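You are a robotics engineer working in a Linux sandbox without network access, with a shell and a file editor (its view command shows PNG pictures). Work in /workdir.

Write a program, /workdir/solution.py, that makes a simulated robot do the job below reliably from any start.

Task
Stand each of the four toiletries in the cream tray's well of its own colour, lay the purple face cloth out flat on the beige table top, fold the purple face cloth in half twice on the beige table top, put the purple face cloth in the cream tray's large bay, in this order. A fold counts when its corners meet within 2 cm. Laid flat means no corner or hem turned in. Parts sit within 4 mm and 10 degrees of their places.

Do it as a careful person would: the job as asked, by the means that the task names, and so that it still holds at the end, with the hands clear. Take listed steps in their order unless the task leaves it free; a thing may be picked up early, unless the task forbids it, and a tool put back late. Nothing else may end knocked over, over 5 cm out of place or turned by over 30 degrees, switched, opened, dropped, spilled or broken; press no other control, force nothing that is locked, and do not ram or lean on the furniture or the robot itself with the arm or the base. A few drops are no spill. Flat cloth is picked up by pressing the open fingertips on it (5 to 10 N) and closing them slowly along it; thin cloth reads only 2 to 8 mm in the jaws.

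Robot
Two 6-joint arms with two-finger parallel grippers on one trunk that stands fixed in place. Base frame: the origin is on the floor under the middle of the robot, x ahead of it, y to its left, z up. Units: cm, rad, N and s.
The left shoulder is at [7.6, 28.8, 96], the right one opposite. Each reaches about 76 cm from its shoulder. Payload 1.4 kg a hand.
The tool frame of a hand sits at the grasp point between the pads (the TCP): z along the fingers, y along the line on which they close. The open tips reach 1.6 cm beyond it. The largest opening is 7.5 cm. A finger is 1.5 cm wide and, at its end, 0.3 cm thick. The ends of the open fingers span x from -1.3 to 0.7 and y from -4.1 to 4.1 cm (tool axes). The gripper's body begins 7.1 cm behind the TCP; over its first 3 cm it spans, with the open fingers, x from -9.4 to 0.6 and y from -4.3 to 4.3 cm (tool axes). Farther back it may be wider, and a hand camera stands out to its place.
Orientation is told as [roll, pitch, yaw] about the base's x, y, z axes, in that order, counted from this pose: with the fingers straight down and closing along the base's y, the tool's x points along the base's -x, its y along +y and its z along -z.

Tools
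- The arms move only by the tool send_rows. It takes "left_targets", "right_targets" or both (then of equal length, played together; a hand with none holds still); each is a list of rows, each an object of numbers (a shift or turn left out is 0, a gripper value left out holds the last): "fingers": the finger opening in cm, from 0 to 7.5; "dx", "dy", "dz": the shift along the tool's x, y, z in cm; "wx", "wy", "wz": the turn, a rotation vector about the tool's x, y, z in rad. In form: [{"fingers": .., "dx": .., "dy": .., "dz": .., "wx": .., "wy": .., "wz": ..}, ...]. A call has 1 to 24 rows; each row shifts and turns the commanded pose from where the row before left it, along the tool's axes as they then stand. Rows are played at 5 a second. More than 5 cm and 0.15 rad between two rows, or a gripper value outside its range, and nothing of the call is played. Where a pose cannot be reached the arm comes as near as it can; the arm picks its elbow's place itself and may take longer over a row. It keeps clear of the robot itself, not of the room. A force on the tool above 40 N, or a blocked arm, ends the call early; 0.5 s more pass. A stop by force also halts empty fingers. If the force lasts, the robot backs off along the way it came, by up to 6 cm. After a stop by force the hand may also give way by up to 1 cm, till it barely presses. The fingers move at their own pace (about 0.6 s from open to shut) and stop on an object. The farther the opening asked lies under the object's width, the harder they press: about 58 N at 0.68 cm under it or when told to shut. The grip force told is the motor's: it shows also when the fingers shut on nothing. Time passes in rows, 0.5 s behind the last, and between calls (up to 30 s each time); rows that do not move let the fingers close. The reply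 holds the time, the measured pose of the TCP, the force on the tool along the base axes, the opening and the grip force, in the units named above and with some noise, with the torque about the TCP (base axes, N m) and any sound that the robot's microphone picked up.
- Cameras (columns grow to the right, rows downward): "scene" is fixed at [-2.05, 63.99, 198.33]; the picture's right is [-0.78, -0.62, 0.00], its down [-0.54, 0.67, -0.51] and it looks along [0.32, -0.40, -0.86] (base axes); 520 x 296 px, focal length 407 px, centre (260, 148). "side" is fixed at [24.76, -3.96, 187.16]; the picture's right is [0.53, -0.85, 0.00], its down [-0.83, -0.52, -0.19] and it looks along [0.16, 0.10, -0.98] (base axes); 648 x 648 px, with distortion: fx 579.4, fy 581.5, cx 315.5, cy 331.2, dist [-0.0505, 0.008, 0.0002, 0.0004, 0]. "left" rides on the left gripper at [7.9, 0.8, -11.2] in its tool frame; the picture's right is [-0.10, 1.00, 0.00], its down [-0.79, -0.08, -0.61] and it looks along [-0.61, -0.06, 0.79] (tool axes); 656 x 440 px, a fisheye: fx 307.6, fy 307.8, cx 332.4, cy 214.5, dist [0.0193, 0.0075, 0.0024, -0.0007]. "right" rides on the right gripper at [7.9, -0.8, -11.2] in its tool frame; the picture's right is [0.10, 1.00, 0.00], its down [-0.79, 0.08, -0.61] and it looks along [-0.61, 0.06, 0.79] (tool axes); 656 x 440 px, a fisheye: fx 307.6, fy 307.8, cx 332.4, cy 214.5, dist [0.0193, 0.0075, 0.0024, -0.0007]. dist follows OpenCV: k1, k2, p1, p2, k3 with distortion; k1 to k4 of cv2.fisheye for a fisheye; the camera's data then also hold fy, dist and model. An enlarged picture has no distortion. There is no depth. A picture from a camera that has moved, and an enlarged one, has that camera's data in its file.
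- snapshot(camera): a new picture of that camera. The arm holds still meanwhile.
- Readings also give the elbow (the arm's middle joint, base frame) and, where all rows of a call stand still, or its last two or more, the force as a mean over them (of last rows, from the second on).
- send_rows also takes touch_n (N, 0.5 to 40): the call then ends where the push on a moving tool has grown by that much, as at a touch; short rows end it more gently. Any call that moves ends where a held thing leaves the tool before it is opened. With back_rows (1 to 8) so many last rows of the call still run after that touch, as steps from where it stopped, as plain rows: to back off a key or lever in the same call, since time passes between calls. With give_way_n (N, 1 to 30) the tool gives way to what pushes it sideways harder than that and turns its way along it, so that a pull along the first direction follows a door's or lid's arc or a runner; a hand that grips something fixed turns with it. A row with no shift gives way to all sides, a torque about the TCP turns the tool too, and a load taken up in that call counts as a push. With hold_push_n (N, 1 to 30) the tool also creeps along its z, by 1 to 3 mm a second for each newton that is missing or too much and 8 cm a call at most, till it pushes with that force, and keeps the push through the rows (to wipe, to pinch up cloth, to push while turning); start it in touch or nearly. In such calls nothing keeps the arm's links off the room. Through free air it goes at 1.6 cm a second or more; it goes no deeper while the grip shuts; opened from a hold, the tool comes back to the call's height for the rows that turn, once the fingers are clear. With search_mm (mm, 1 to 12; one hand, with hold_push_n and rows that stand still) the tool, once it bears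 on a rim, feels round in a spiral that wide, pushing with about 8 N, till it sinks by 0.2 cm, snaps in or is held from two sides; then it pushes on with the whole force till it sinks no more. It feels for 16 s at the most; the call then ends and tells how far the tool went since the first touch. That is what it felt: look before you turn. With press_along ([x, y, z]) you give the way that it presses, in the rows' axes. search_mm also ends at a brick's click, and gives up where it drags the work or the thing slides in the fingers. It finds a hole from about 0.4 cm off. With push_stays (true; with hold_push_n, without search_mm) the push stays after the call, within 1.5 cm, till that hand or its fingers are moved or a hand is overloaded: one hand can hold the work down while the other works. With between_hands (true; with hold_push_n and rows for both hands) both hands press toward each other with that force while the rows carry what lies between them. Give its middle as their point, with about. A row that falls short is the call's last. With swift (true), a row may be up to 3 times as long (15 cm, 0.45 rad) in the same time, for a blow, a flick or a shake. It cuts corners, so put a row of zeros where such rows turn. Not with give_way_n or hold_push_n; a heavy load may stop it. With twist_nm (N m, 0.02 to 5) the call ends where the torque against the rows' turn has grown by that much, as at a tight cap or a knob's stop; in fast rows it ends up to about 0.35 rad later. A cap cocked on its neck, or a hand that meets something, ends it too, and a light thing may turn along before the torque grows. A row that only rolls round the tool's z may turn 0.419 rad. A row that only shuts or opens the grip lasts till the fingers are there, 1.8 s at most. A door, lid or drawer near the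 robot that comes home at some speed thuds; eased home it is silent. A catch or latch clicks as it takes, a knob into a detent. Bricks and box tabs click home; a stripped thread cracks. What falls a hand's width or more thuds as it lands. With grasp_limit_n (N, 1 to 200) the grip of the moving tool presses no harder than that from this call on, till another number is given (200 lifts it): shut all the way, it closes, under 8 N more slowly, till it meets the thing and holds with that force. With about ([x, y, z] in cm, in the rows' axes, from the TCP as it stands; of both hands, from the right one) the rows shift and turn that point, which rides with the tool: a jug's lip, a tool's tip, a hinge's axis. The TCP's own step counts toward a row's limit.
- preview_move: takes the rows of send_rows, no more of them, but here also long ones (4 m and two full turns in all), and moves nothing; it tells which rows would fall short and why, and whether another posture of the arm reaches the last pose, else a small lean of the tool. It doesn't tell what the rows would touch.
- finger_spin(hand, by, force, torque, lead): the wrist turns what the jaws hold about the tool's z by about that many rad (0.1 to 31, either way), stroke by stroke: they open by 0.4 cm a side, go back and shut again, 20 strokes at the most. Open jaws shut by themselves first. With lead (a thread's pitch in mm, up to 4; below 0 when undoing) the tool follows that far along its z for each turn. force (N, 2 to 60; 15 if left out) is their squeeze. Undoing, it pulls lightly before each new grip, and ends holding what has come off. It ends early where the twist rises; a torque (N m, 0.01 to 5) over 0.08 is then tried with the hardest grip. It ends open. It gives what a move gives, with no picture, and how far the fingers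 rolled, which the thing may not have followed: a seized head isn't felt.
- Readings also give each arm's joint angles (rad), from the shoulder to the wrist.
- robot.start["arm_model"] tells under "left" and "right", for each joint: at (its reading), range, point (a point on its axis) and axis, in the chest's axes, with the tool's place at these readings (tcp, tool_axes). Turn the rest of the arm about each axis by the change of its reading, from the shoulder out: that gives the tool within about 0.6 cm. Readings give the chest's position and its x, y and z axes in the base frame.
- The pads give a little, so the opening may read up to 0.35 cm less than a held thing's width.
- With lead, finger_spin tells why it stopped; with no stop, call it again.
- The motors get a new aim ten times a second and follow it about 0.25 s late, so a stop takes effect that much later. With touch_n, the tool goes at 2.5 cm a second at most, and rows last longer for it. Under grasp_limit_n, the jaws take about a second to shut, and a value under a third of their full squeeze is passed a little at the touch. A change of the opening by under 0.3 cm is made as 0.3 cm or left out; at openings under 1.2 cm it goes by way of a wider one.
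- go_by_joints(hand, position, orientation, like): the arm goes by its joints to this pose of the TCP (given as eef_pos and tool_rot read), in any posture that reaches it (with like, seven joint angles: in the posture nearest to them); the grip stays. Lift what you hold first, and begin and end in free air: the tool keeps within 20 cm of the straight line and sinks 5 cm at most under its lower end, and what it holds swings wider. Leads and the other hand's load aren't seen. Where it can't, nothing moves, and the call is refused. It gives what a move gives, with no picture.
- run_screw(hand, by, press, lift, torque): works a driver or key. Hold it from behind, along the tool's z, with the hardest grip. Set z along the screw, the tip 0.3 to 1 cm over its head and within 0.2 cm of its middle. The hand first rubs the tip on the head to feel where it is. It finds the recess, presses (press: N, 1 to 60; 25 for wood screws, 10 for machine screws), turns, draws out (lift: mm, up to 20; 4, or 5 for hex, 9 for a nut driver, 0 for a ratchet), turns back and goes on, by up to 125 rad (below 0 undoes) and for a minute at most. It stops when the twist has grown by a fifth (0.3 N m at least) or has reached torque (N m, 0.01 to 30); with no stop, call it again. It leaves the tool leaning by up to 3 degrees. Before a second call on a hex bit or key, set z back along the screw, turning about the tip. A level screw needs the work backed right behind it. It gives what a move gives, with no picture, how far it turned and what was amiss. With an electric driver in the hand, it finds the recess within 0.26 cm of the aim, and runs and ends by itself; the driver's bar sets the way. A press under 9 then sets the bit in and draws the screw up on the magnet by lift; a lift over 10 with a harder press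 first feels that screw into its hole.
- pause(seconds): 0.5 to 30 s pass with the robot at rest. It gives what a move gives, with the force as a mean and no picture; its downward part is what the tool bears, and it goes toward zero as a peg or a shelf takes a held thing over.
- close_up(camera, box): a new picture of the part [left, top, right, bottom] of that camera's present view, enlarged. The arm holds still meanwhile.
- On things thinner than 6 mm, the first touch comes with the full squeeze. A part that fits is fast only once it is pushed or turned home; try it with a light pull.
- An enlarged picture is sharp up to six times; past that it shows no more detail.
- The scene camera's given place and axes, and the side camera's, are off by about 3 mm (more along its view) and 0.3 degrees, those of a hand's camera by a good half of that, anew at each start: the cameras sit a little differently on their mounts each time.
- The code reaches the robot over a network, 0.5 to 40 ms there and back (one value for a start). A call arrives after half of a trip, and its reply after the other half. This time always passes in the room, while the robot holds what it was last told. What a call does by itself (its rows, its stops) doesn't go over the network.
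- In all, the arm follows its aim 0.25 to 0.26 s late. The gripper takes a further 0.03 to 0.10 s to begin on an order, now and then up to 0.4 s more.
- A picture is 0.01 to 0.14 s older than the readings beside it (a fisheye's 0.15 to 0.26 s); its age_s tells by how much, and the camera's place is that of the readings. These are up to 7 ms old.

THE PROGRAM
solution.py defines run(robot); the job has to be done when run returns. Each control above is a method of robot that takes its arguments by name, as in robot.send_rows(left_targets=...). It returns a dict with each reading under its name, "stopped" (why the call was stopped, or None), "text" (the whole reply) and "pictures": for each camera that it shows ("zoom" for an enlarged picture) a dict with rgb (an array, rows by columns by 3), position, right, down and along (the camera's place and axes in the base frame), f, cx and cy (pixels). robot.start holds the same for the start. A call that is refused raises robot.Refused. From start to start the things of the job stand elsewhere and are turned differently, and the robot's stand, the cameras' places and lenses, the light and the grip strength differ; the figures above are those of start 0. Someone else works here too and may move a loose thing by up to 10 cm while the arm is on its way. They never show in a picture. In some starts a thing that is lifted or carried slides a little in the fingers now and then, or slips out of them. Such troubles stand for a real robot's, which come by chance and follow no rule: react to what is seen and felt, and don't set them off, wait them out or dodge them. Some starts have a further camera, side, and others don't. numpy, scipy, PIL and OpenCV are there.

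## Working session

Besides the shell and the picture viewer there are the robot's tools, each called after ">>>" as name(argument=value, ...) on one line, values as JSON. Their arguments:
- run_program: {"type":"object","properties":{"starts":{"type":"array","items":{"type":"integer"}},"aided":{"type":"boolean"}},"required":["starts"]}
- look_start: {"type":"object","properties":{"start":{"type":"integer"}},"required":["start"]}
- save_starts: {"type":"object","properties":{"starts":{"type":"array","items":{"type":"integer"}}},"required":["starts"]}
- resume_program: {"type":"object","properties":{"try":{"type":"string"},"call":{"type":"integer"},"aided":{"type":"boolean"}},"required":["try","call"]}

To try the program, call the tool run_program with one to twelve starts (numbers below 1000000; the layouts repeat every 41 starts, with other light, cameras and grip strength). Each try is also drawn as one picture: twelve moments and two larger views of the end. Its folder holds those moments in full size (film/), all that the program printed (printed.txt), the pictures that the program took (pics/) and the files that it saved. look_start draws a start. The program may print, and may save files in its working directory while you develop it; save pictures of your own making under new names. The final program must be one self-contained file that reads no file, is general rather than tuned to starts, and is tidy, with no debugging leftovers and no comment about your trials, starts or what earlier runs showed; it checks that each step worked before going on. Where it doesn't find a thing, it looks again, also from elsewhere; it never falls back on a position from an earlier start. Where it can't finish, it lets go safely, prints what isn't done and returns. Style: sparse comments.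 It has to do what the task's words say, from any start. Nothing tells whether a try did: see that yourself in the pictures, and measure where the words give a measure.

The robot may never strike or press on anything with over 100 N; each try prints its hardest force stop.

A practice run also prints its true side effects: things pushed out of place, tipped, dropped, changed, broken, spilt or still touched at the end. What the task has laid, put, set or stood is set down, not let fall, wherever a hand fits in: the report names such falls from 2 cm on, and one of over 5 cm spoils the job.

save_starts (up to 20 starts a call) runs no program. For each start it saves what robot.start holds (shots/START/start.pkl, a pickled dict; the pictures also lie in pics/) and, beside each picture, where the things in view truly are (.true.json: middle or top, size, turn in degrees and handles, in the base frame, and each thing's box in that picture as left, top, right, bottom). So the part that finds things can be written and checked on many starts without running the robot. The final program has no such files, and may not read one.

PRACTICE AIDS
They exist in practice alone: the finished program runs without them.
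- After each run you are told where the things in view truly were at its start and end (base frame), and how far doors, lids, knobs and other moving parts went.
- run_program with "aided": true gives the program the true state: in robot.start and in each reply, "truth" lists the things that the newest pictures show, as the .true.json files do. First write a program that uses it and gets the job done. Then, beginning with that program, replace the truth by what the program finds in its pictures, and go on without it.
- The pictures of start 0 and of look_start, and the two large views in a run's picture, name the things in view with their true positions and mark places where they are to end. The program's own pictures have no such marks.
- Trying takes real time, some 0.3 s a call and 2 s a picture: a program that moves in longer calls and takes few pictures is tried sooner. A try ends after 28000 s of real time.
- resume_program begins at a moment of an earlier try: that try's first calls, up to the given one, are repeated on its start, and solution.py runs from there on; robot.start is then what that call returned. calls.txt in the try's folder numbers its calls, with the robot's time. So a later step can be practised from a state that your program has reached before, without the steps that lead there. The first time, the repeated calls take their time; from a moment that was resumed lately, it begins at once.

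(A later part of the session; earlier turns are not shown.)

```bash
cd /workdir; cat src/f_bot.py src/h_outline.py
```

```text
class Trouble(Exception):
    """A step did not work; the caller looks again and has another try."""


class Hopeless(Exception):
    """Further tries would not help."""


class Bot:
    """Moves the hands to true poses and takes corrected pictures."""

    def __init__(self, robot):
        pictures = robot.start['pictures']
        self.room_views = [FixedView(pictures[name]) for name in ('scene', 'side') if name in pictures]
        self.robot, self.world = robot, World(find_table(self.room_views))
        self.left, self.right = self.arms = [Arm(n, robot.start, self.world) for n in ('left', 'right')]
        self.stopped, self.forced = None, False

    def other(self, arm):
        return self.right if arm is self.left else self.left

    def send(self, rows, **options):
        try:
            reply = self.robot.send_rows(**{arm.name + '_targets': r for arm, r in rows.items()}, **options)
        except self.robot.Refused as refusal:
            raise Trouble(f'refused: {refusal}')
        for arm in self.arms:
            arm.read(reply)
        self.stopped = reply['stopped'] or next((str(v) for k, v in reply.items() if 'out of reach' in k), None)
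        self.forced = bool(reply['stopped']) and 'held thing' not in self.stopped
        trace('send', self, rows, reply)
        return self.stopped is None

    def play(self, paths, step=4.0, fingers=None, rest=0, press=False, **options):
        """Runs the hands together through lists of poses. With `press` the next move starts from this one's aim."""
        aims = {arm: [arm.aim or (arm.read_p, arm.read_R)] + [arm.as_read(*pose) for pose in path] for arm, path in paths.items()}
        rows = {arm: [] for arm in aims}
        for i in range(max(map(len, aims.values())) - 1):
            legs = {arm: (a[min(i, len(a) - 1)], a[min(i + 1, len(a) - 1)]) for arm, a in aims.items()}
            need = max(rows_between(a, b, step) for a, b in legs.values())
            for arm, (a, b) in legs.items():
                p, R = blend(a, b, np.linspace(0, 1, math.ceil(need) + 1)) if need > 0.003 else ([], [])
                for k in range(len(p) - 1):
                    values = np.r_[R[k].T @ (p[k + 1] - p[k]), rotvec(R[k].T @ R[k + 1])]
                    rows[arm].append(dict(zip(('dx', 'dy', 'dz', 'wx', 'wy', 'wz'), values.tolist())))
        for arm, r in rows.items():
            r += [{} for _ in range(max(rest, not r))]
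            if fingers is not None:
                r[0]['fingers'] = float(fingers)
            arm.aim = None
        for i in range(0, len(r), 24):
            if not self.send({arm: r[i:i + 24] for arm, r in rows.items()}, **options):
                return False
        for arm in aims:
            arm.aim = aims[arm][-1] if press else None
        return True

    def move(self, arm, p, R=None, **options):
        return self.play({arm: [(np.asarray(p, float), arm.pose[1] if R is None else R)]}, **options)

    def rise(self, heights, **options):
        """Raises hands to these heights, {arm: z}."""
        paths = {}
        for arm, z in heights.items():
            levels = np.linspace(arm.pose[0][2], z, 2 + int(max(z - arm.pose[0][2], 0) / 2.4))[1:]
            paths[arm] = list(zip(*arm.kin.forward(arm.column(arm.joints(), levels))[:2]))
        return self.play(paths, **options)

    def grip(self, arms, opening, rest=1):
        self.send({arm: [{'fingers': float(opening)}] + [{} for _ in range(rest)] for arm in arms})

    def go(self, goals, fingers=None, rest=1):
        """Takes hands to poses in free air along planned ways; one after the other if they hinder each other."""
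        def astray(arm):
            return norm(arm.pose[0] - goals[arm][0]) > 2.0 or norm(rotvec(arm.pose[1].T @ goals[arm][1])) > 0.15

        cramped = fingers is not None and any(arm.gaps(arm.joints(), fingers) < 1 and fingers > arm.opening + 0.3 for arm in goals)
        for attempt, arms in enumerate([list(goals)] + [[arm] for arm in goals] * 2):
            if attempt and not astray(arms[0]):
                continue
            step = 3.0 if any(arm.held for arm in arms) else 4.6
            paths = {arm: arm.route(*goals[arm], max(arm.opening, 0 if cramped else fingers or 0), step) for arm in arms}
            for arm, path in paths.items():
                arm.slack = np.zeros(6)
                if path is None:
                    raise Trouble(f'no free way for the {arm.name} hand')
            self.play(paths, step, None if cramped else fingers, rest)
            if self.forced or any(arm.held and not arm.holds() for arm in arms):
                raise Trouble(f'stopped on the way: {self.stopped}')
        if any(astray(arm) for arm in goals):
            raise Trouble(f'a hand falls short: {self.stopped}')
        if cramped:
            self.grip(goals, fingers, 2)

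    def settle(self, arm, p, R, within=0.1):
        """Repeats a short move till the soft joints have got there."""
        for _ in range(4):
            self.move(arm, p, R, step=2.5, rest=1)
            if norm(arm.pose[0] - p) < within or self.stopped:
                break

    def park(self, *arms):
        goals = {}
        for arm in arms:
            heading = 1.0 * np.sign(arm.kin.base[1])
            p = lifted(arm.kin.base + 19 * toward(heading), 99.0)
            if norm(arm.pose[0] - p) > 3:
                goals[arm] = p, tool(heading)
        if goals:
            self.go(goals, rest=0)

    def make_way(self, arm, *places):
        other = self.other(arm)
        if any(np.sign(other.kin.base[1]) * (other.pose[0][1] - p[1]) < 32 for p in places):
            self.park(other)

    def look(self, arm):
        view = View(self.robot.snapshot(camera=arm.name)['pictures'][arm.name], arm.tint)
        arm.tint = view.tint
        other = self.other(arm)
        view.hidden |= view.behind(*other.balls(other.joints(), other.opening))
        self.world.digest(arm, view)
        trace('look', self, arm, view)
        return view

    def enlarge(self, arm, point, half):
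        """A sharp picture of what lies within `half` cm of a point."""
        view = self.look(arm)
        uv, size = view.project(point), half * view.focal[0] / norm(point - view.origin)
        box = np.clip([uv - size, uv + size], 0, view.raw.shape[1::-1]).astype(int).ravel().tolist()
        picture = self.robot.close_up(camera=arm.name, box=box)['pictures']['zoom']
        close = FixedView({**picture, 'position': view.origin, **dict(zip(('right', 'down', 'along'), view.axes.T))})
        close.tint = view.tint
        return close

    def lookout(self, arm, target, turned=0.0, ahead=14.0, height=98.0):
        """A free pose whose camera has `target` in plain view, about `ahead` cm in front of it."""
        heading = arm.heading(target)
        yaw, lean, away, z = (a.ravel() for a in np.meshgrid(heading + turned + rad([0, -20, 20, -45, 45, -70, 70]), rad([0, 15, 30]),
                                                             [ahead, ahead + 6, ahead + 13, ahead + 21], [height, height - 4]))
        R = tool(yaw, lean)
        p = lifted(target[:2] - toward(yaw) * (away + 20 * lean)[:, None], z) - (R @ CAMERA) * [1, 1, 0]
        cost = np.abs(yaw - heading - turned) + lean + (away - ahead) / 10 + (height - z) / 10
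        cost[arm.room(p, R, 7.5, flying=True) < 2] = np.inf
        if not np.isfinite(cost.min()):
            raise Trouble(f'no place to look from for the {arm.name} hand')
        return p[cost.argmin()], R[cost.argmin()]

    def watch(self, targets, turned=0.0, ahead=14.0):
        """Views of places on the table, {arm: xy}."""
        goals = {arm: self.lookout(arm, np.asarray(xy, float), turned, ahead) for arm, xy in targets.items()}
        if len(goals) == 2 and norm(goals[self.left][0] - goals[self.right][0]) < 30:
            return [view for arm in goals for view in self.watch({arm: targets[arm]}, turned, ahead)]
        if len(goals) == 1:
            self.make_way(*goals.keys(), *(g[0] for g in goals.values()))
        self.go(goals, None if any(arm.held for arm in goals) else 7.5, rest=2)
        return [self.look(arm) for arm in goals]

    def scan(self, first=(), turned=0.0):
        """Views of the places `first`, then of all the table, one after another."""
        right_edge = self.world.pose('table')[1] - TABLE_SIZE[1] / 2
        columns = right_edge + np.array([14, 36, 58, 80, 100])
        for x, y in [xy[:2] for xy in first] + [(38, y) for y in columns] + [(60, y) for y in columns[::-1]]:
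            try:
                yield from self.watch({self.left if y > 3 else self.right: [x, y]}, turned)
            except Trouble:
                continue


class Corner:
    """A point of the cloth's outline: its place, the ways along its two edges and how far these run straight."""

    def __init__(self, ring, seen, k, step):
        def stretch(sign, start, end):
            return ring[(k + sign * np.arange(round(start / step), round(end / step) + 1)) % len(ring)]

        lines = []
        for sign in (1, -1):
            points = stretch(sign, 0.8, 3.6)
            way = np.linalg.svd(points - points.mean(0))[2][0]
            lines.append((points.mean(0), way * np.sign(way @ (points[-1] - points[0]))))
        (a, u), (b, v) = lines
        self.edges, self.inward = np.array([u, v]), unit(u + v)
        self.angle = math.acos(np.clip(u @ v, -1, 1))
        apex = a + u * np.linalg.lstsq(np.c_[u, -v], b - a, rcond=1e-3)[0][0]
        self.blunt = norm(ring - apex).min()
        self.at = apex if self.blunt < 0.6 else ring[k]
        self.runs = []
        for sign in (1, -1):
            points = stretch(sign, 0.8, 32) - self.at
            bulge = np.abs(np.tril(left_of(unit(points)) @ points.T)).max(1)
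            self.runs.append(norm(points[np.argmax(np.r_[bulge > 0.3 + 0.025 * norm(points), True]) - 1]))
        self.seen = seen[(k + np.arange(-8, 9)) % len(ring)].mean() > 0.7

    @property
    def squareness(self):
        """About 1 for one of the cloth's own corners lying free, less for the end of a fold."""
        right = math.exp(-((self.angle - np.pi / 2) / 0.3) ** 2)
        return right * (0.5 + 0.25 * np.minimum(np.array(self.runs) / 10, 1).sum()) / (1 + (self.blunt / 0.8) ** 2)


class Outline:
    """The cloth's outline on the table top, merged from some views."""
    CELL, STEP = 0.15, 0.2

    def __init__(self, views, centre, half=36.0, z=TABLE_Z + 0.3):
        self.views = views
        self.origin = np.asarray(centre[:2]) - half
        cells = self.origin + self.CELL * np.stack(np.mgrid[:2 * half / self.CELL, :2 * half / self.CELL], -1)
        cloth, bare = np.zeros((2,) + cells.shape[:2], bool)
        for view in views:
            purple = view.colour('purple')
            clear = ~purple & ~view.hidden & (view.table | view.colour('red') | ~view.by_fingers) & (view.value > 30)
            close = norm(cells - view.origin[:2]) < 1.9 * (view.origin[2] - z)
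            found = view.at(blur(np.dstack([purple, clear]), 0.7), lifted(cells, z)) > 0.5
            cloth |= found[..., 0] & close
            bare |= found[..., 1] & close
        parts = blobs(grown(grown(cloth & ~bare, -1), 1), 20 / self.CELL ** 2)
        self.found, self.corners = bool(parts), []
        if not parts:
            return
        self.mask = ndimage.binary_fill_holes(parts[0])
        self.area, self.centre = self.mask.sum() * self.CELL ** 2, cells[self.mask].mean(0)
        pixels = max(cv2.findContours(self.mask.astype(np.uint8), cv2.RETR_EXTERNAL, cv2.CHAIN_APPROX_NONE)[0], key=len)[:, 0, ::-1]
        seen = grown(bare & ~self.mask, 5)[tuple(pixels.T)]
        ring = ndimage.gaussian_filter1d(cells[tuple(pixels.T)], 1.2, axis=0, mode='wrap')
        length = np.r_[0, np.cumsum(norm(np.diff(ring, axis=0)))]
        even = np.arange(0, length[-1], self.STEP)
        self.ring = np.stack([np.interp(even, length, c) for c in ring.T], -1)
        self.seen = np.interp(even, length, seen) > 0.5
        ahead, back = (np.roll(self.ring, k, 0) - self.ring for k in (-10, 10))
        bend = wrap(bearing(ahead) - bearing(-back))
        bend *= np.sign(bend.sum())
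        peaks = np.nonzero((bend == ndimage.maximum_filter1d(bend, 21, mode='wrap')) & (bend > 0.6))[0]
        self.corners = [c for c in (Corner(self.ring, self.seen, k, self.STEP) for k in peaks) if c.seen]

    def nearest(self, xy, within):
        near = [c for c in self.corners if norm(c.at - xy) < within]
        return min(near, key=lambda c: norm(c.at - xy), default=None)

    def box(self):
        """The rectangle that fits best, as its four corners, and how far the outline strays from it near each of them."""
        (x, y), size, angle = cv2.minAreaRect(self.ring.astype(np.float32))
        pose, half = np.array([x, y, rad(angle)]), np.array(size) / 2
        local = within(pose, self.ring)
        side = np.argmin(np.c_[half - local, half + local], 1)
        lines = []
        for k in range(4):
            points = self.ring[side == k] if (side == k).sum() > 5 else self.ring
            vx, vy, px, py = cv2.fitLine(points.astype(np.float32), cv2.DIST_HUBER, 0.2, 0.01, 0.01).ravel()
            lines.append((np.array([-vy, vx]), vx * py - vy * px))
        corners = np.array([np.linalg.lstsq(np.array([a[0], b[0]]), np.array([a[1], b[1]]), rcond=1e-3)[0]
                            for a, b in zip(lines, lines[1:] + lines[:1])], float)
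        return corners, norm(corners[:, None] - self.ring).min(1)


def hem_shift(view, edge, inward):
    """How far inward of `edge` a close view shows the cloth's outline; None if it shows none there."""
    close = Outline([view], edge, 12)
    if not close.found:
        return None
    local = within(np.r_[edge, bearing(inward)], close.ring[close.seen])
    local = local[(np.abs(local[:, 0]) < 3.5) & (np.abs(local[:, 1]) < 4.5)]
    return np.median(local[:, 0]) if len(local) > 8 else None


def lower_length(view, corner, way, along, radius):
    """How far a fold of this radius lies from the lower layer's hem, beside that hem's corner; None if the view hides either."""
    close = Outline([view], corner + 7 * (way + along), 22)
    if not close.found:
        return None
    u, v = (close.ring - corner) @ way, (close.ring - corner) @ along
    straight = close.seen & (np.abs(np.roll(u, 4) - np.roll(u, -4)) < 0.6) & (v > 0.5) & (v < 8)
    hem, fold = u[straight & (np.abs(u) < 3.5)], u[straight & (np.abs(u - 16) < 6)]
    view.dbg = close.ring[straight]
    if min(len(hem), len(fold)) < 6:
        return None
    slope = (np.median(fold) - (view.origin[:2] - corner) @ way) / (view.origin[2] - TABLE_Z)
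    return np.median(fold) - slope * (radius - 0.3) - radius * (math.hypot(1, slope) - 1) - np.median(hem)
```

```bash
cd /workdir; cat src/i_hands.py src/j_cloth.py
```

```text
LEANS = rad(np.arange(0, 41, 5))


def aimed(heading, lean, yaw):
    """Fingers leaning toward `heading`, and turned about themselves to face `yaw`."""
    return tool(heading, lean) @ turn(np.asarray(heading - yaw)[..., None] * UP)


def rolled(R, inward, roll):
    """Tool axes tipped so that the fingers point `inward` by this angle."""
    return turn(-roll * lifted(left_of(inward), 0)) @ R


def yielding(arm, xy, depth):
    """How far the soft arm slides outward when it is aimed `depth` under the table top."""
    return 0.022 * depth * (norm(xy - arm.kin.base) - 20) * unit(xy - arm.kin.base)


class ClothHands:
    """Looks at the cloth, pinches it, carries it and lets it go."""
    OPEN, EMPTY = 3.5, 0.135
    # layers: how far in they are pinned, the opening, the hand's roll before and after, the least reading of a full hold
    SCOOPS = {2: (3.0, 5.0, rad([8, 14]), 0.35), 4: (3.8, 6.0, rad([20, 30]), 0.7)}

    def __init__(self, bot):
        self.bot, self.world = bot, bot.world

    def viewpoint(self, arm, centre, aside):
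        """(cost, pose) from which this hand's camera takes in the cloth about `centre`."""
        side = np.sign(arm.kin.base[1])
        back, shift, yaw, lean = (a.ravel() for a in np.meshgrid([22, 18, 27, 33], np.array([0, 6, 13, -6]), rad([0, 20, 40, -15]), rad([20, 30])))
        yaw = -side * (yaw + 0.012 * aside)
        R = tool(yaw, lean)
        eye = centre + np.c_[-back, side * (aside + shift)]
        p = lifted(eye, 101.0) - (R @ CAMERA) * [1, 1, 0]
        cost = np.abs(back - 22 - 25 * (lean - 0.35)) / 10 + np.abs(shift) / 10 + np.abs(yaw - bearing(centre - eye) * 0.4) + lean
        cost[(arm.room(p, R, self.OPEN, elbow=0.7) < 2) | (norm(p[:, :2] - arm.kin.base) < 17)] = np.inf
        return cost.min(), (p[cost.argmin()], R[cost.argmin()])

    def observe(self, centre, z):
        """The cloth's whole outline at the height z, looked for about `centre`; None if it is not there."""
        bot, views, target = self.bot, [], centre
        for aside in (17, 22, 13):
            options = {arm: self.viewpoint(arm, target, aside) for arm in bot.arms}
            if max(cost for cost, _ in options.values()) > 2.2:
                arm = min(bot.arms, key=lambda a: norm(target - a.kin.base))
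                options = {arm: self.viewpoint(arm, target, 14 - aside)}
                if not np.isfinite(options[arm][0]):
                    options[arm] = 0, bot.lookout(arm, target, ahead=aside)
                bot.make_way(arm, options[arm][1][0])
            bot.go({arm: pose for arm, (_, pose) in options.items()}, fingers=7.5, rest=2)
            views += [bot.look(arm) for arm in options]
            outline = Outline(views, centre, z=z)
            if not outline.found:
                return None
            trace('outline', bot, outline)
            if outline.seen.mean() > 0.93:
                break
            centre = outline.centre
            target = (centre + outline.ring[~outline.seen].mean(0)) / 2
        return outline

    def pinch_axes(self, arm, xy, yaw=None):
        """(cost, tool axes) for a pinch at `xy` with both fingertips level, facing `yaw` or the reverse if possible."""
        heading = arm.heading(xy)
        wanted = heading if yaw is None else heading + wrap(yaw - heading, np.pi)
        yaws, leans = (a.ravel() for a in np.meshgrid(wanted + rad([0, -12, 12, -25, 25, -45, 45, -70, 70]), LEANS))
        R = tool(yaws, leans)
        gap = np.min([arm.room(*by_tip(lifted(xy, z), R), self.OPEN, elbow=elbow) for z, elbow in ((74.5, 1.0), (81, 0.8))], 0)
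        cost = np.where(gap > 0.1, np.abs(yaws - wanted) + leans + 0.5 / (np.clip(gap, 0.1, 1.5) + 0.3) - 0.28, np.inf)
        return cost.min(), R[cost.argmin()]

    def edge_axes(self, arm, spots, opening, roll=0.0, ignore=()):
        """(cost, level tool axes at the first spot) for each of the two ways to close across an edge
        that passes through the spots, [(xy, inward), ...]."""
        turns, leans = np.meshgrid([np.pi / 2, -np.pi / 2], LEANS)
        gap, low = 9.0, 74.5 + opening / 2 * math.sin(roll)
        for xy, inward in spots:
            R = rolled(tool(bearing(inward) + turns, leans), inward, roll)
            for z, elbow in ((low, 1.0), (81, 0.8)):
                gap = np.minimum(gap, arm.room(*by_tip(lifted(xy, z), R), opening, ignore, elbow))
        yaws = bearing(spots[0][1]) + turns
        cost = np.where(gap > 0.1, leans + 0.25 * np.abs(wrap(yaws - arm.heading(spots[0][0]))) + 0.5 / (np.clip(gap, 0.1, 1.5) + 0.3), np.inf)
        return [(cost[k, j], tool(yaws[k, j], leans[k, j])) for j, k in enumerate(cost.argmin(0)) if np.isfinite(cost[k, j])]

    def leans(self, arm, xy, inward, side, stops):
        """What each of the LEANS costs a hand that closes across a hem and passes the stops, (way inward, height, roll, opening)."""
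        yaw, gap = bearing(inward) + side * np.pi / 2, np.full(len(LEANS), 9.0)
        for s, z, roll, opening in stops:
            if gap.max() > 0.1:
                pose = by_tip(lifted(xy + s * inward, z), rolled(tool(yaw, LEANS), inward, roll))
                gap = np.minimum(gap, arm.room(*pose, opening, elbow=1.0 if z < 80 else 0.8))
        return np.where(gap > 0.1, LEANS + 0.15 * abs(wrap(yaw - arm.heading(xy))) + 0.5 / (np.clip(gap, 0.1, 1.5) + 0.3), np.inf)

    def peek_pose(self, arm, corner, outward):
        """(cost, pose) from which the hand's camera sees a corner closely and from outside."""
        swing, away, lean, z = (a.ravel() for a in np.meshgrid(rad([0, -15, 15, -30, 30, -45, 45, -70, 70]), [3, 0, 6, -3], rad([0, 12, 24]), [81.0, 84, 88]))
        yaw = bearing(-outward) + swing
        p, R = by_tip(lifted(corner - away[:, None] * toward(yaw), z), tool(yaw, lean))
        eye = p + R @ CAMERA - lifted(corner, TABLE_Z + 1)
        cost = np.abs(swing) + 2 * np.abs(np.arctan2(norm(eye[:, :2]), eye[:, 2]) - 0.55) + (z - 81) / 15 + 0.3 * lean
        cost[arm.room(p, R, 7.5, flying=True) < 1] = np.inf
        return cost.min(), (p[cost.argmin()], R[cost.argmin()])

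    def peek(self, corners):
        """Enlarged views of corners, [(xy, outward), ...]."""
        bot, views = self.bot, []
        choices = [min(((*self.peek_pose(arm, *corner), arm) for arm in bot.arms), key=lambda choice: choice[0]) for corner in corners]
        if not all(np.isfinite(cost) for cost, _, _ in choices):
            raise Trouble('a corner cannot be looked at')
        together = len({arm for _, _, arm in choices}) == 2
        if together:
            bot.go({arm: pose for _, pose, arm in choices}, fingers=7.5, rest=2)
        for (xy, outward), (_, pose, arm) in zip(corners, choices):
            if not together:
                bot.make_way(arm, xy)
                bot.go({arm: pose}, fingers=7.5, rest=2)
            views.append(bot.enlarge(arm, lifted(xy - 2 * outward, TABLE_Z + 1), 6.0))
            trace('peek', bot, views[-1], xy, outward)
        return views

    def apart(self, poses):
        """The clearance between the two hands at these poses."""
        (a, ra), (b, rb) = (arm.balls(arm.kin.inverse(p, R)[0], self.OPEN) for arm, (p, R) in poses.items())
        return (norm(a[:, None] - b) - ra[:, None] - rb).min()

    def hover(self, spots, opening=7.5):
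        """Takes the hands over their spots, {arm: (xy, tool axes)}, and gives their views."""
        bot = self.bot
        goals = {arm: by_tip(lifted(xy, 81.0), R) for arm, (xy, R) in spots.items()}
        if len(goals) == 1:
            bot.make_way(*goals.keys(), *(g[0] for g in goals.values()))
        if any(arm.room(*pose, opening) < 0.5 for arm, pose in goals.items()):
            opening = self.OPEN
        bot.go(goals, fingers=opening, rest=2)
        return {arm: bot.look(arm) for arm in goals}

    def close_on(self, spots, opening=OPEN, lightly=0.0):
        """Presses the open fingertips on the cloth and shuts them. Gives the hands that caught nothing."""
        bot = self.bot
        depths = {arm: min(1.7, 1.7 * (norm(xy - arm.kin.base) / 45) ** 2 - lightly) if lightly else 1.7 for arm, (xy, _) in spots.items()}
        bot.play({arm: [by_tip(lifted(xy, 77.0), R)] for arm, (xy, R) in spots.items()}, step=2.5, fingers=opening, rest=1)
        bot.play({arm: [by_tip(lifted(xy, 75.2), R), by_tip(lifted(xy, 74.3), R), by_tip(lifted(xy - yielding(arm, xy, depths[arm]), TABLE_Z - depths[arm]), R)]
                  for arm, (xy, R) in spots.items()}, step=1.5, rest=1, press=True)
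        bot.grip(spots, 0.0)
        trace('pinch', bot, spots)
        return [arm for arm in spots if arm.opening < self.EMPTY]

    def pinch(self, corners, inset=2.0, lightly=0.0):
        """Pinches the cloth at its corners, {arm: (corner, tool axes)}. Gives the corners as they were last seen."""
        bot, todo, corners = self.bot, list(corners), dict(corners)
        for attempt in range(4):
            spots = {arm: (corners[arm][0].at + inset * corners[arm][0].inward, corners[arm][1]) for arm in todo}
            if attempt:
                bot.grip(todo, self.OPEN)
                bot.rise({arm: arm.pose[0][2] + 6.5 for arm in todo})
                for arm, (xy, R) in spots.items():
                    spots[arm] = xy, self.along_weave(arm, corners[arm][0], xy, R)
                    bot.play({arm: [by_tip(lifted(xy, 81.0), spots[arm][1])]}, fingers=7.5, rest=2)
            views = {arm: bot.look(arm) for arm in todo} if attempt else self.hover(spots)
            for arm, view in views.items():
                old, R = corners[arm][0], spots[arm][1]
                close = Outline([view], old.at, 16)
                corner = close.nearest(old.at, 3.0) if close.found else None
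                trace('close', bot, arm, close, old, corner)
                if corner is None and not (close.found and norm(close.ring - old.at).min() < 1.5):
                    raise Trouble('the cloth has shifted')
                corners[arm] = corner or old, R
                spots[arm] = corners[arm][0].at + (inset + 0.3 * attempt) * corners[arm][0].inward, R
            todo = self.close_on(spots, lightly=lightly * (attempt < 2))
            if not todo:
                return {arm: corner for arm, (corner, _) in corners.items()}
        raise Trouble('the fingers catch no cloth')

    def along_weave(self, arm, corner, xy, R):
        """Other axes than R that close along an edge of the corner, as the cloth pleats best that way; R if there are none."""
        other = self.bot.other(arm)
        for edge in sorted(corner.edges, key=lambda edge: abs(abs(wrap(bearing(edge) - facing(R), np.pi)) - 1.0)):
            cost, axes = self.pinch_axes(arm, xy, bearing(edge))
            if np.isfinite(cost) and self.apart({arm: by_tip(lifted(xy, 76), axes), other: other.pose}) > 3:
                return axes
        return R

    def scoop(self, arm, edge, inward, R, layers):
        """Takes hold of all layers at a hem: one finger pins them while the other comes in along the table top."""
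        bot, depth = self.bot, 1.5
        pin, opening, rolls, least = self.SCOOPS[layers]
        view = self.hover({arm: (edge + (pin - opening / 2) * inward, rolled(R, inward, rolls[0]))})[arm]
        shift = hem_shift(view, edge, inward)
        if shift is None:
            raise Trouble('the cloth has shifted')
        xy = edge + (shift + pin - opening / 2) * inward

        def pose(xy, z, share):
            roll = rolls[0] + share * (rolls[1] - rolls[0])
            return by_tip(lifted(xy, z + max(opening * (1 - share), 1) / 2 * math.sin(roll)), rolled(R, inward, roll))

        bot.play({arm: [pose(xy, 78.2, 0)]}, step=2.5, fingers=opening, rest=1)
        aim = xy - yielding(arm, xy, depth)
        bot.play({arm: [pose(xy, 75.4, 0), pose(xy, 74.4, 0), pose(aim, TABLE_Z - depth, 0)]}, step=1.5, rest=1, press=True)
        for share, rest in ((0.5, 1), (1.0, 2)):
            way = [pose(aim + inward * share * opening / 2, TABLE_Z - depth, share)]
            bot.play({arm: way}, step=2.5, fingers=opening * (1 - share), rest=rest, press=True)
        trace('scoop', bot, arm, shift, R)
        if arm.opening < least:
            raise Trouble('the fingers did not get all layers')

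    def reaching(self, arm, tip, yaw):
        """The pose with the fingertips at `tip`, facing `yaw`, that leans the least; None if there is none."""
        heading, leans = arm.heading(tip), np.arange(0, 1.0, 0.03)
        p, R = by_tip(tip, aimed(heading, leans, heading + np.clip(wrap(yaw - heading), -1.85, 1.85)))
        q, margin = arm.kin.inverse(p, R)
        good = (margin > 0.16) & (q[:, 2] > (0.95 if tip[2] < 80 else 0.8))
        return (p[good.argmax()], R[good.argmax()]) if good.any() else None

    def carrying(self, arm, tip, yaw):
        pose = self.reaching(arm, np.asarray(tip, float), yaw)
        if pose is None:
            raise Trouble(f'the {arm.name} hand does not reach that far')
        return pose

    def carry(self, ways, step=2.5, rest=0):
        """Moves hands that hold cloth through their poses, {arm: [pose, ...]}."""
        for _ in range(4):
            if self.bot.play(ways, step=step, rest=rest, press=True) or any(arm.opening < self.EMPTY for arm in ways):
                break
            if self.bot.forced:
                raise Trouble(f'stopped with the cloth: {self.bot.stopped}')
            done = min(np.argmin([norm(p - arm.pose[0]) for p, _ in way]) for arm, way in ways.items())
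            ways = {arm: way[min(done + ('short' in self.bot.stopped), len(way) - 1):] for arm, way in ways.items()}
        if any(arm.opening < self.EMPTY for arm in ways):
            raise Trouble('the cloth has left the fingers')

    def release(self, arms):
        self.bot.grip(arms, self.OPEN)
        self.bot.rise({arm: arm.pose[0][2] + 7 for arm in arms}, step=2.5)

    def slip_out(self, arm, way, opening):
        """Lets go of a scooped hem, drawing the lower finger from under it."""
        self.bot.move(arm, arm.pose[0] + lifted(way, 0), fingers=opening, rest=2)
        self.bot.rise({arm: arm.pose[0][2] + 7}, step=2.5)

    def let_go(self):
        """Lays down whatever a failed step has left in the fingers."""
        arms = [arm for arm in self.bot.arms if arm.opening < 2.0]
        holding = [arm for arm in arms if arm.opening >= self.EMPTY and arm.tip[2] > 79]
        ways = {}
        for arm in holding:
            for z in (76.0, 80.0, 88.0):
                pose = self.reaching(arm, lifted([max(arm.tip[0] - 0.4 * (arm.tip[2] - z), 31), arm.tip[1]], z), facing(arm.pose[1]))
                if pose and arm.room(*pose, self.OPEN) > 0.3:
                    ways[arm] = [pose]
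                    break
        if ways:
            self.bot.play(ways, step=2.5)
        if arms:
            self.release(arms)


def best_place(bot, red):
    """(score, middle) of the best place for the flat cloth, with the red tray at the pose `red`."""
    world, half = bot.world, CLOTH_SIDE / 2
    middles = np.stack(np.mgrid[42.5:52:1.0, -20:22:0.5], -1).reshape(-1, 2)
    edge = middles[:, None] + sides([half, half], 13, 0)[0]
    gaps = [world.on_table(edge) - 0.5, world.from_leaflet(edge) - 0.5, box_distance(within(world.pose('kit'), edge), KIT_HALF)]
    if red is not None:
        gaps.append(box_distance(within(red, edge), RED_HALF))
    room = np.min(gaps, (0, 2))
    reach = np.max([norm(middles + [half - 1.3, np.sign(arm.kin.base[1]) * (half - 1.3)] - arm.kin.base) for arm in bot.arms], 0)
    score = np.minimum(room, 3.5) + 0.1 * np.minimum(room, 7) - 0.05 * reach - np.maximum(reach - 58, 0) - 0.1 * np.abs(middles[:, 0] - 44.5)
    return score.max(), middles[score.argmax()]


class Flattener:
    """Works the cloth toward lying flat at its place, one move at a time."""

    def __init__(self, hands):
        self.hands, self.bot = hands, hands.bot
        self.held_at = self.own_corners = np.zeros((0, 2))
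        self.inset, self.lightly = 2.0, 0.0

    def worth(self, corner):
        fresh = norm(self.held_at - corner.at).min(initial=9) > 4
        own = norm(self.own_corners - corner.at).min(initial=9) < 5
        return corner.squareness * (1 if fresh else 0.7) + 0.25 * fresh * (corner.angle < 2.2) + 0.6 * own

    def pair_worth(self, a, b):
        """How likely the cloth is to hang flat when held at these two corners."""
        span = norm(a.at - b.at)
        straight = min(max((run for run, edge in zip(c.runs, c.edges) if edge @ (o.at - c.at) > 0.95 * span), default=0) for c, o in ((a, b), (b, a)))
        return self.worth(a) + self.worth(b) + 0.4 * min(straight / span, 1) - 0.15 * max(span - CLOTH_SIDE - 1.5, 0)

    def axes(self, arm, corner):
        heading = arm.heading(corner.at)
        yaw = heading + wrap(bearing(corner.edges[0]) - heading, np.pi / 2) if self.lightly else None
        return self.hands.pinch_axes(arm, corner.at + self.inset * corner.inward, yaw)

    def best_pair(self, outline):
        """The two corners to lift the cloth by, {arm: (corner, tool axes)}; None if it has to be drawn over first."""
        hands, left, right = self.hands, self.bot.left, self.bot.right
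        pairs = sorted(((self.pair_worth(a, b), a, b) for a, b in itertools.permutations(outline.corners, 2)
                        if a.at[1] > b.at[1] and norm(a.at - b.at) > 10), key=lambda p: -p[0])
        for worth, a, b in pairs:
            if worth < pairs[0][0] - 0.45:
                break
            spots = {arm: c.at + self.inset * c.inward for arm, c in ((left, a), (right, b))}
            axes = {left: self.axes(left, a), right: self.axes(right, b)}
            if all(np.isfinite(cost) for cost, _ in axes.values()):
                if hands.apart({arm: by_tip(lifted(spots[arm], 75), R) for arm, (_, R) in axes.items()}) > 2.0:
                    return {left: (a, axes[left][1]), right: (b, axes[right][1])}
        return None

    def draw_over(self, outline, place, high):
        """Drags the cloth by its best corner across its place, so that the rest of it trails within the other hand's reach."""
        hands, options = self.hands, []
        side = 1 if outline.centre[1] < place[1] else -1
        for corner, arm in itertools.product(outline.corners, self.bot.arms):
            start = corner.at + self.inset * corner.inward
            cost, R = self.axes(arm, corner)
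            for x, beyond in itertools.product((34, 38, 42, 46), (12, 8, 4, 0, -4)):
                goal = np.array([x, place[1] + side * beyond])
                if norm(goal - arm.kin.base) < 59 and (high or norm(goal - start) > 6):
                    room = self.bot.world.clearance(lifted(np.linspace(start, goal, 8)[2:], 75)).min()
                    detour = 0.01 * abs(x - start[0]) - 0.02 * beyond - 0.03 * min(room, 8)
                    options.append((0.3 * cost - self.worth(corner) + 0.01 * start[0] + detour, corner, arm, R, goal))
        cost, corner, arm, R, goal = min(options, key=lambda o: o[0], default=[np.inf] * 5)
        if not np.isfinite(cost):
            raise Trouble('no corner of the cloth can be reached')
        self.bot.make_way(arm, corner.at, goal, place - [0, side * 12])
        hands.pinch({arm: (corner, R)}, self.inset, self.lightly)
        start, yaw = arm.tip[:2], facing(R)
        stops = [(start + (goal - start) * t, z) for t, z in zip(np.linspace(0, 1, 6), (76.5, 77.5, 77.5, 77.5, 77, 74.9))]
        if self.bot.world.clearance(lifted(np.linspace(start, goal, 20)[1:], 76)).min() < 4:
            stops = [(start, 84)] + [(xy, 84) for xy, _ in stops[1:]] + stops[-1:]
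        if high:
            back = np.array([goal[0], place[1] - side * 8])
            stops = [(start, 80), (start, 96), ((start + back) / 2, 105)]
            stops += [(back + (goal - back) * t, z) for t, z in ((0, 107), (0.3, 94), (0.6, 83), (0.9, 77), (1, 74.9))]
        hands.carry({arm: [hands.carrying(arm, lifted(xy, z), yaw + t * wrap(arm.heading(goal) - yaw))
                           for (xy, z), t in zip(stops, np.linspace(0, 1, len(stops)))]}, step=3.0)
        hands.release([arm])
        self.held_at, self.own_corners = np.zeros((0, 2)), goal[None] if high else np.zeros((0, 2))
        return (place + goal) / 2 if high else (outline.centre + goal - start + goal) / 2

    def spread(self, pair, place):
        """Lifts the cloth with both hands, draws it taut and lays it down with the side up that was up."""
        bot, hands, arms = self.bot, self.hands, self.bot.arms
        corners = hands.pinch(pair, self.inset, self.lightly)
        line = bot.left.tip[:2] - bot.right.tip[:2]
        away = sum(corner.inward for corner in corners.values()) @ left_of(unit(line)) > 0.3
        span, end = norm(line), place[0] + (1 if away else -1) * (CLOTH_SIDE / 2 - 1.2)
        yaws = {arm: np.clip(facing(arm.pose[1]) + np.pi / 2 - bearing(line), -0.6, 0.6) for arm in arms}

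        def hangs_free(x):
            hem = lifted(np.c_[np.full(7, x), place[1] + np.linspace(-15, 15, 7)], 78)
            tips = {arm: np.array([x, place[1] + np.sign(arm.kin.base[1]) * 11, 108]) for arm in arms}
            return x > 26 and bot.world.clearance(hem).min() > 1 and all(hands.reaching(arm, tip, yaws[arm]) for arm, tip in tips.items())

        tops = end + (-1 if away else 1) * np.arange(31.0, 15, -1.5)
        top = next(filter(hangs_free, tops), tops[-1])

        def through(*stops):
            return {arm: [hands.carrying(arm, [x, place[1] + np.sign(arm.kin.base[1]) * apart / 2, z], yaws[arm]) for x, z, apart in stops]
                    for arm in arms}

        middle = np.clip((bot.left.tip[0] + bot.right.tip[0]) / 2, 36, 55)
        ways = through((middle, 90, span - 1), ((middle + top) / 2, 100, span - 1), (top, 108, span - 1))
        hands.carry({arm: [hands.carrying(arm, arm.tip + 4 * UP, facing(arm.pose[1]))] + way for arm, way in ways.items()}, 3.0, 1)
        for span in np.arange(min(span + 1, 42), 43, 2.0):
            hands.carry(through((top, 108, span)), rest=1)
            taut = norm(bot.left.tip - bot.right.tip)
            trace('stretch', bot, span, taut, away)
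            if span - taut > 1.3:
                break
        stops = ((-0.03, 106), (0.33, 90), (0.7, 79.5), (0.96, 76), (1, 74.9))
        hands.carry(through(*((top + t * (end - top), z, taut + 0.2) for t, z in stops)), rest=1)
        self.held_at, self.own_corners = np.array([arm.tip[:2] for arm in arms]), np.zeros((0, 2))
        hands.release(arms)
        return place

    def advance(self, outline, place, folds):
        """Makes the next move, and tells where the cloth should lie after it. Well inside a corner, only the top layer is caught."""
        self.inset, self.lightly, stacked = 4.3 if folds else 2.0, 0.5 * folds, folds == 2
        pair = None if stacked else self.best_pair(outline)
        return self.spread(pair, place) if pair else self.draw_over(outline, place, stacked)
```

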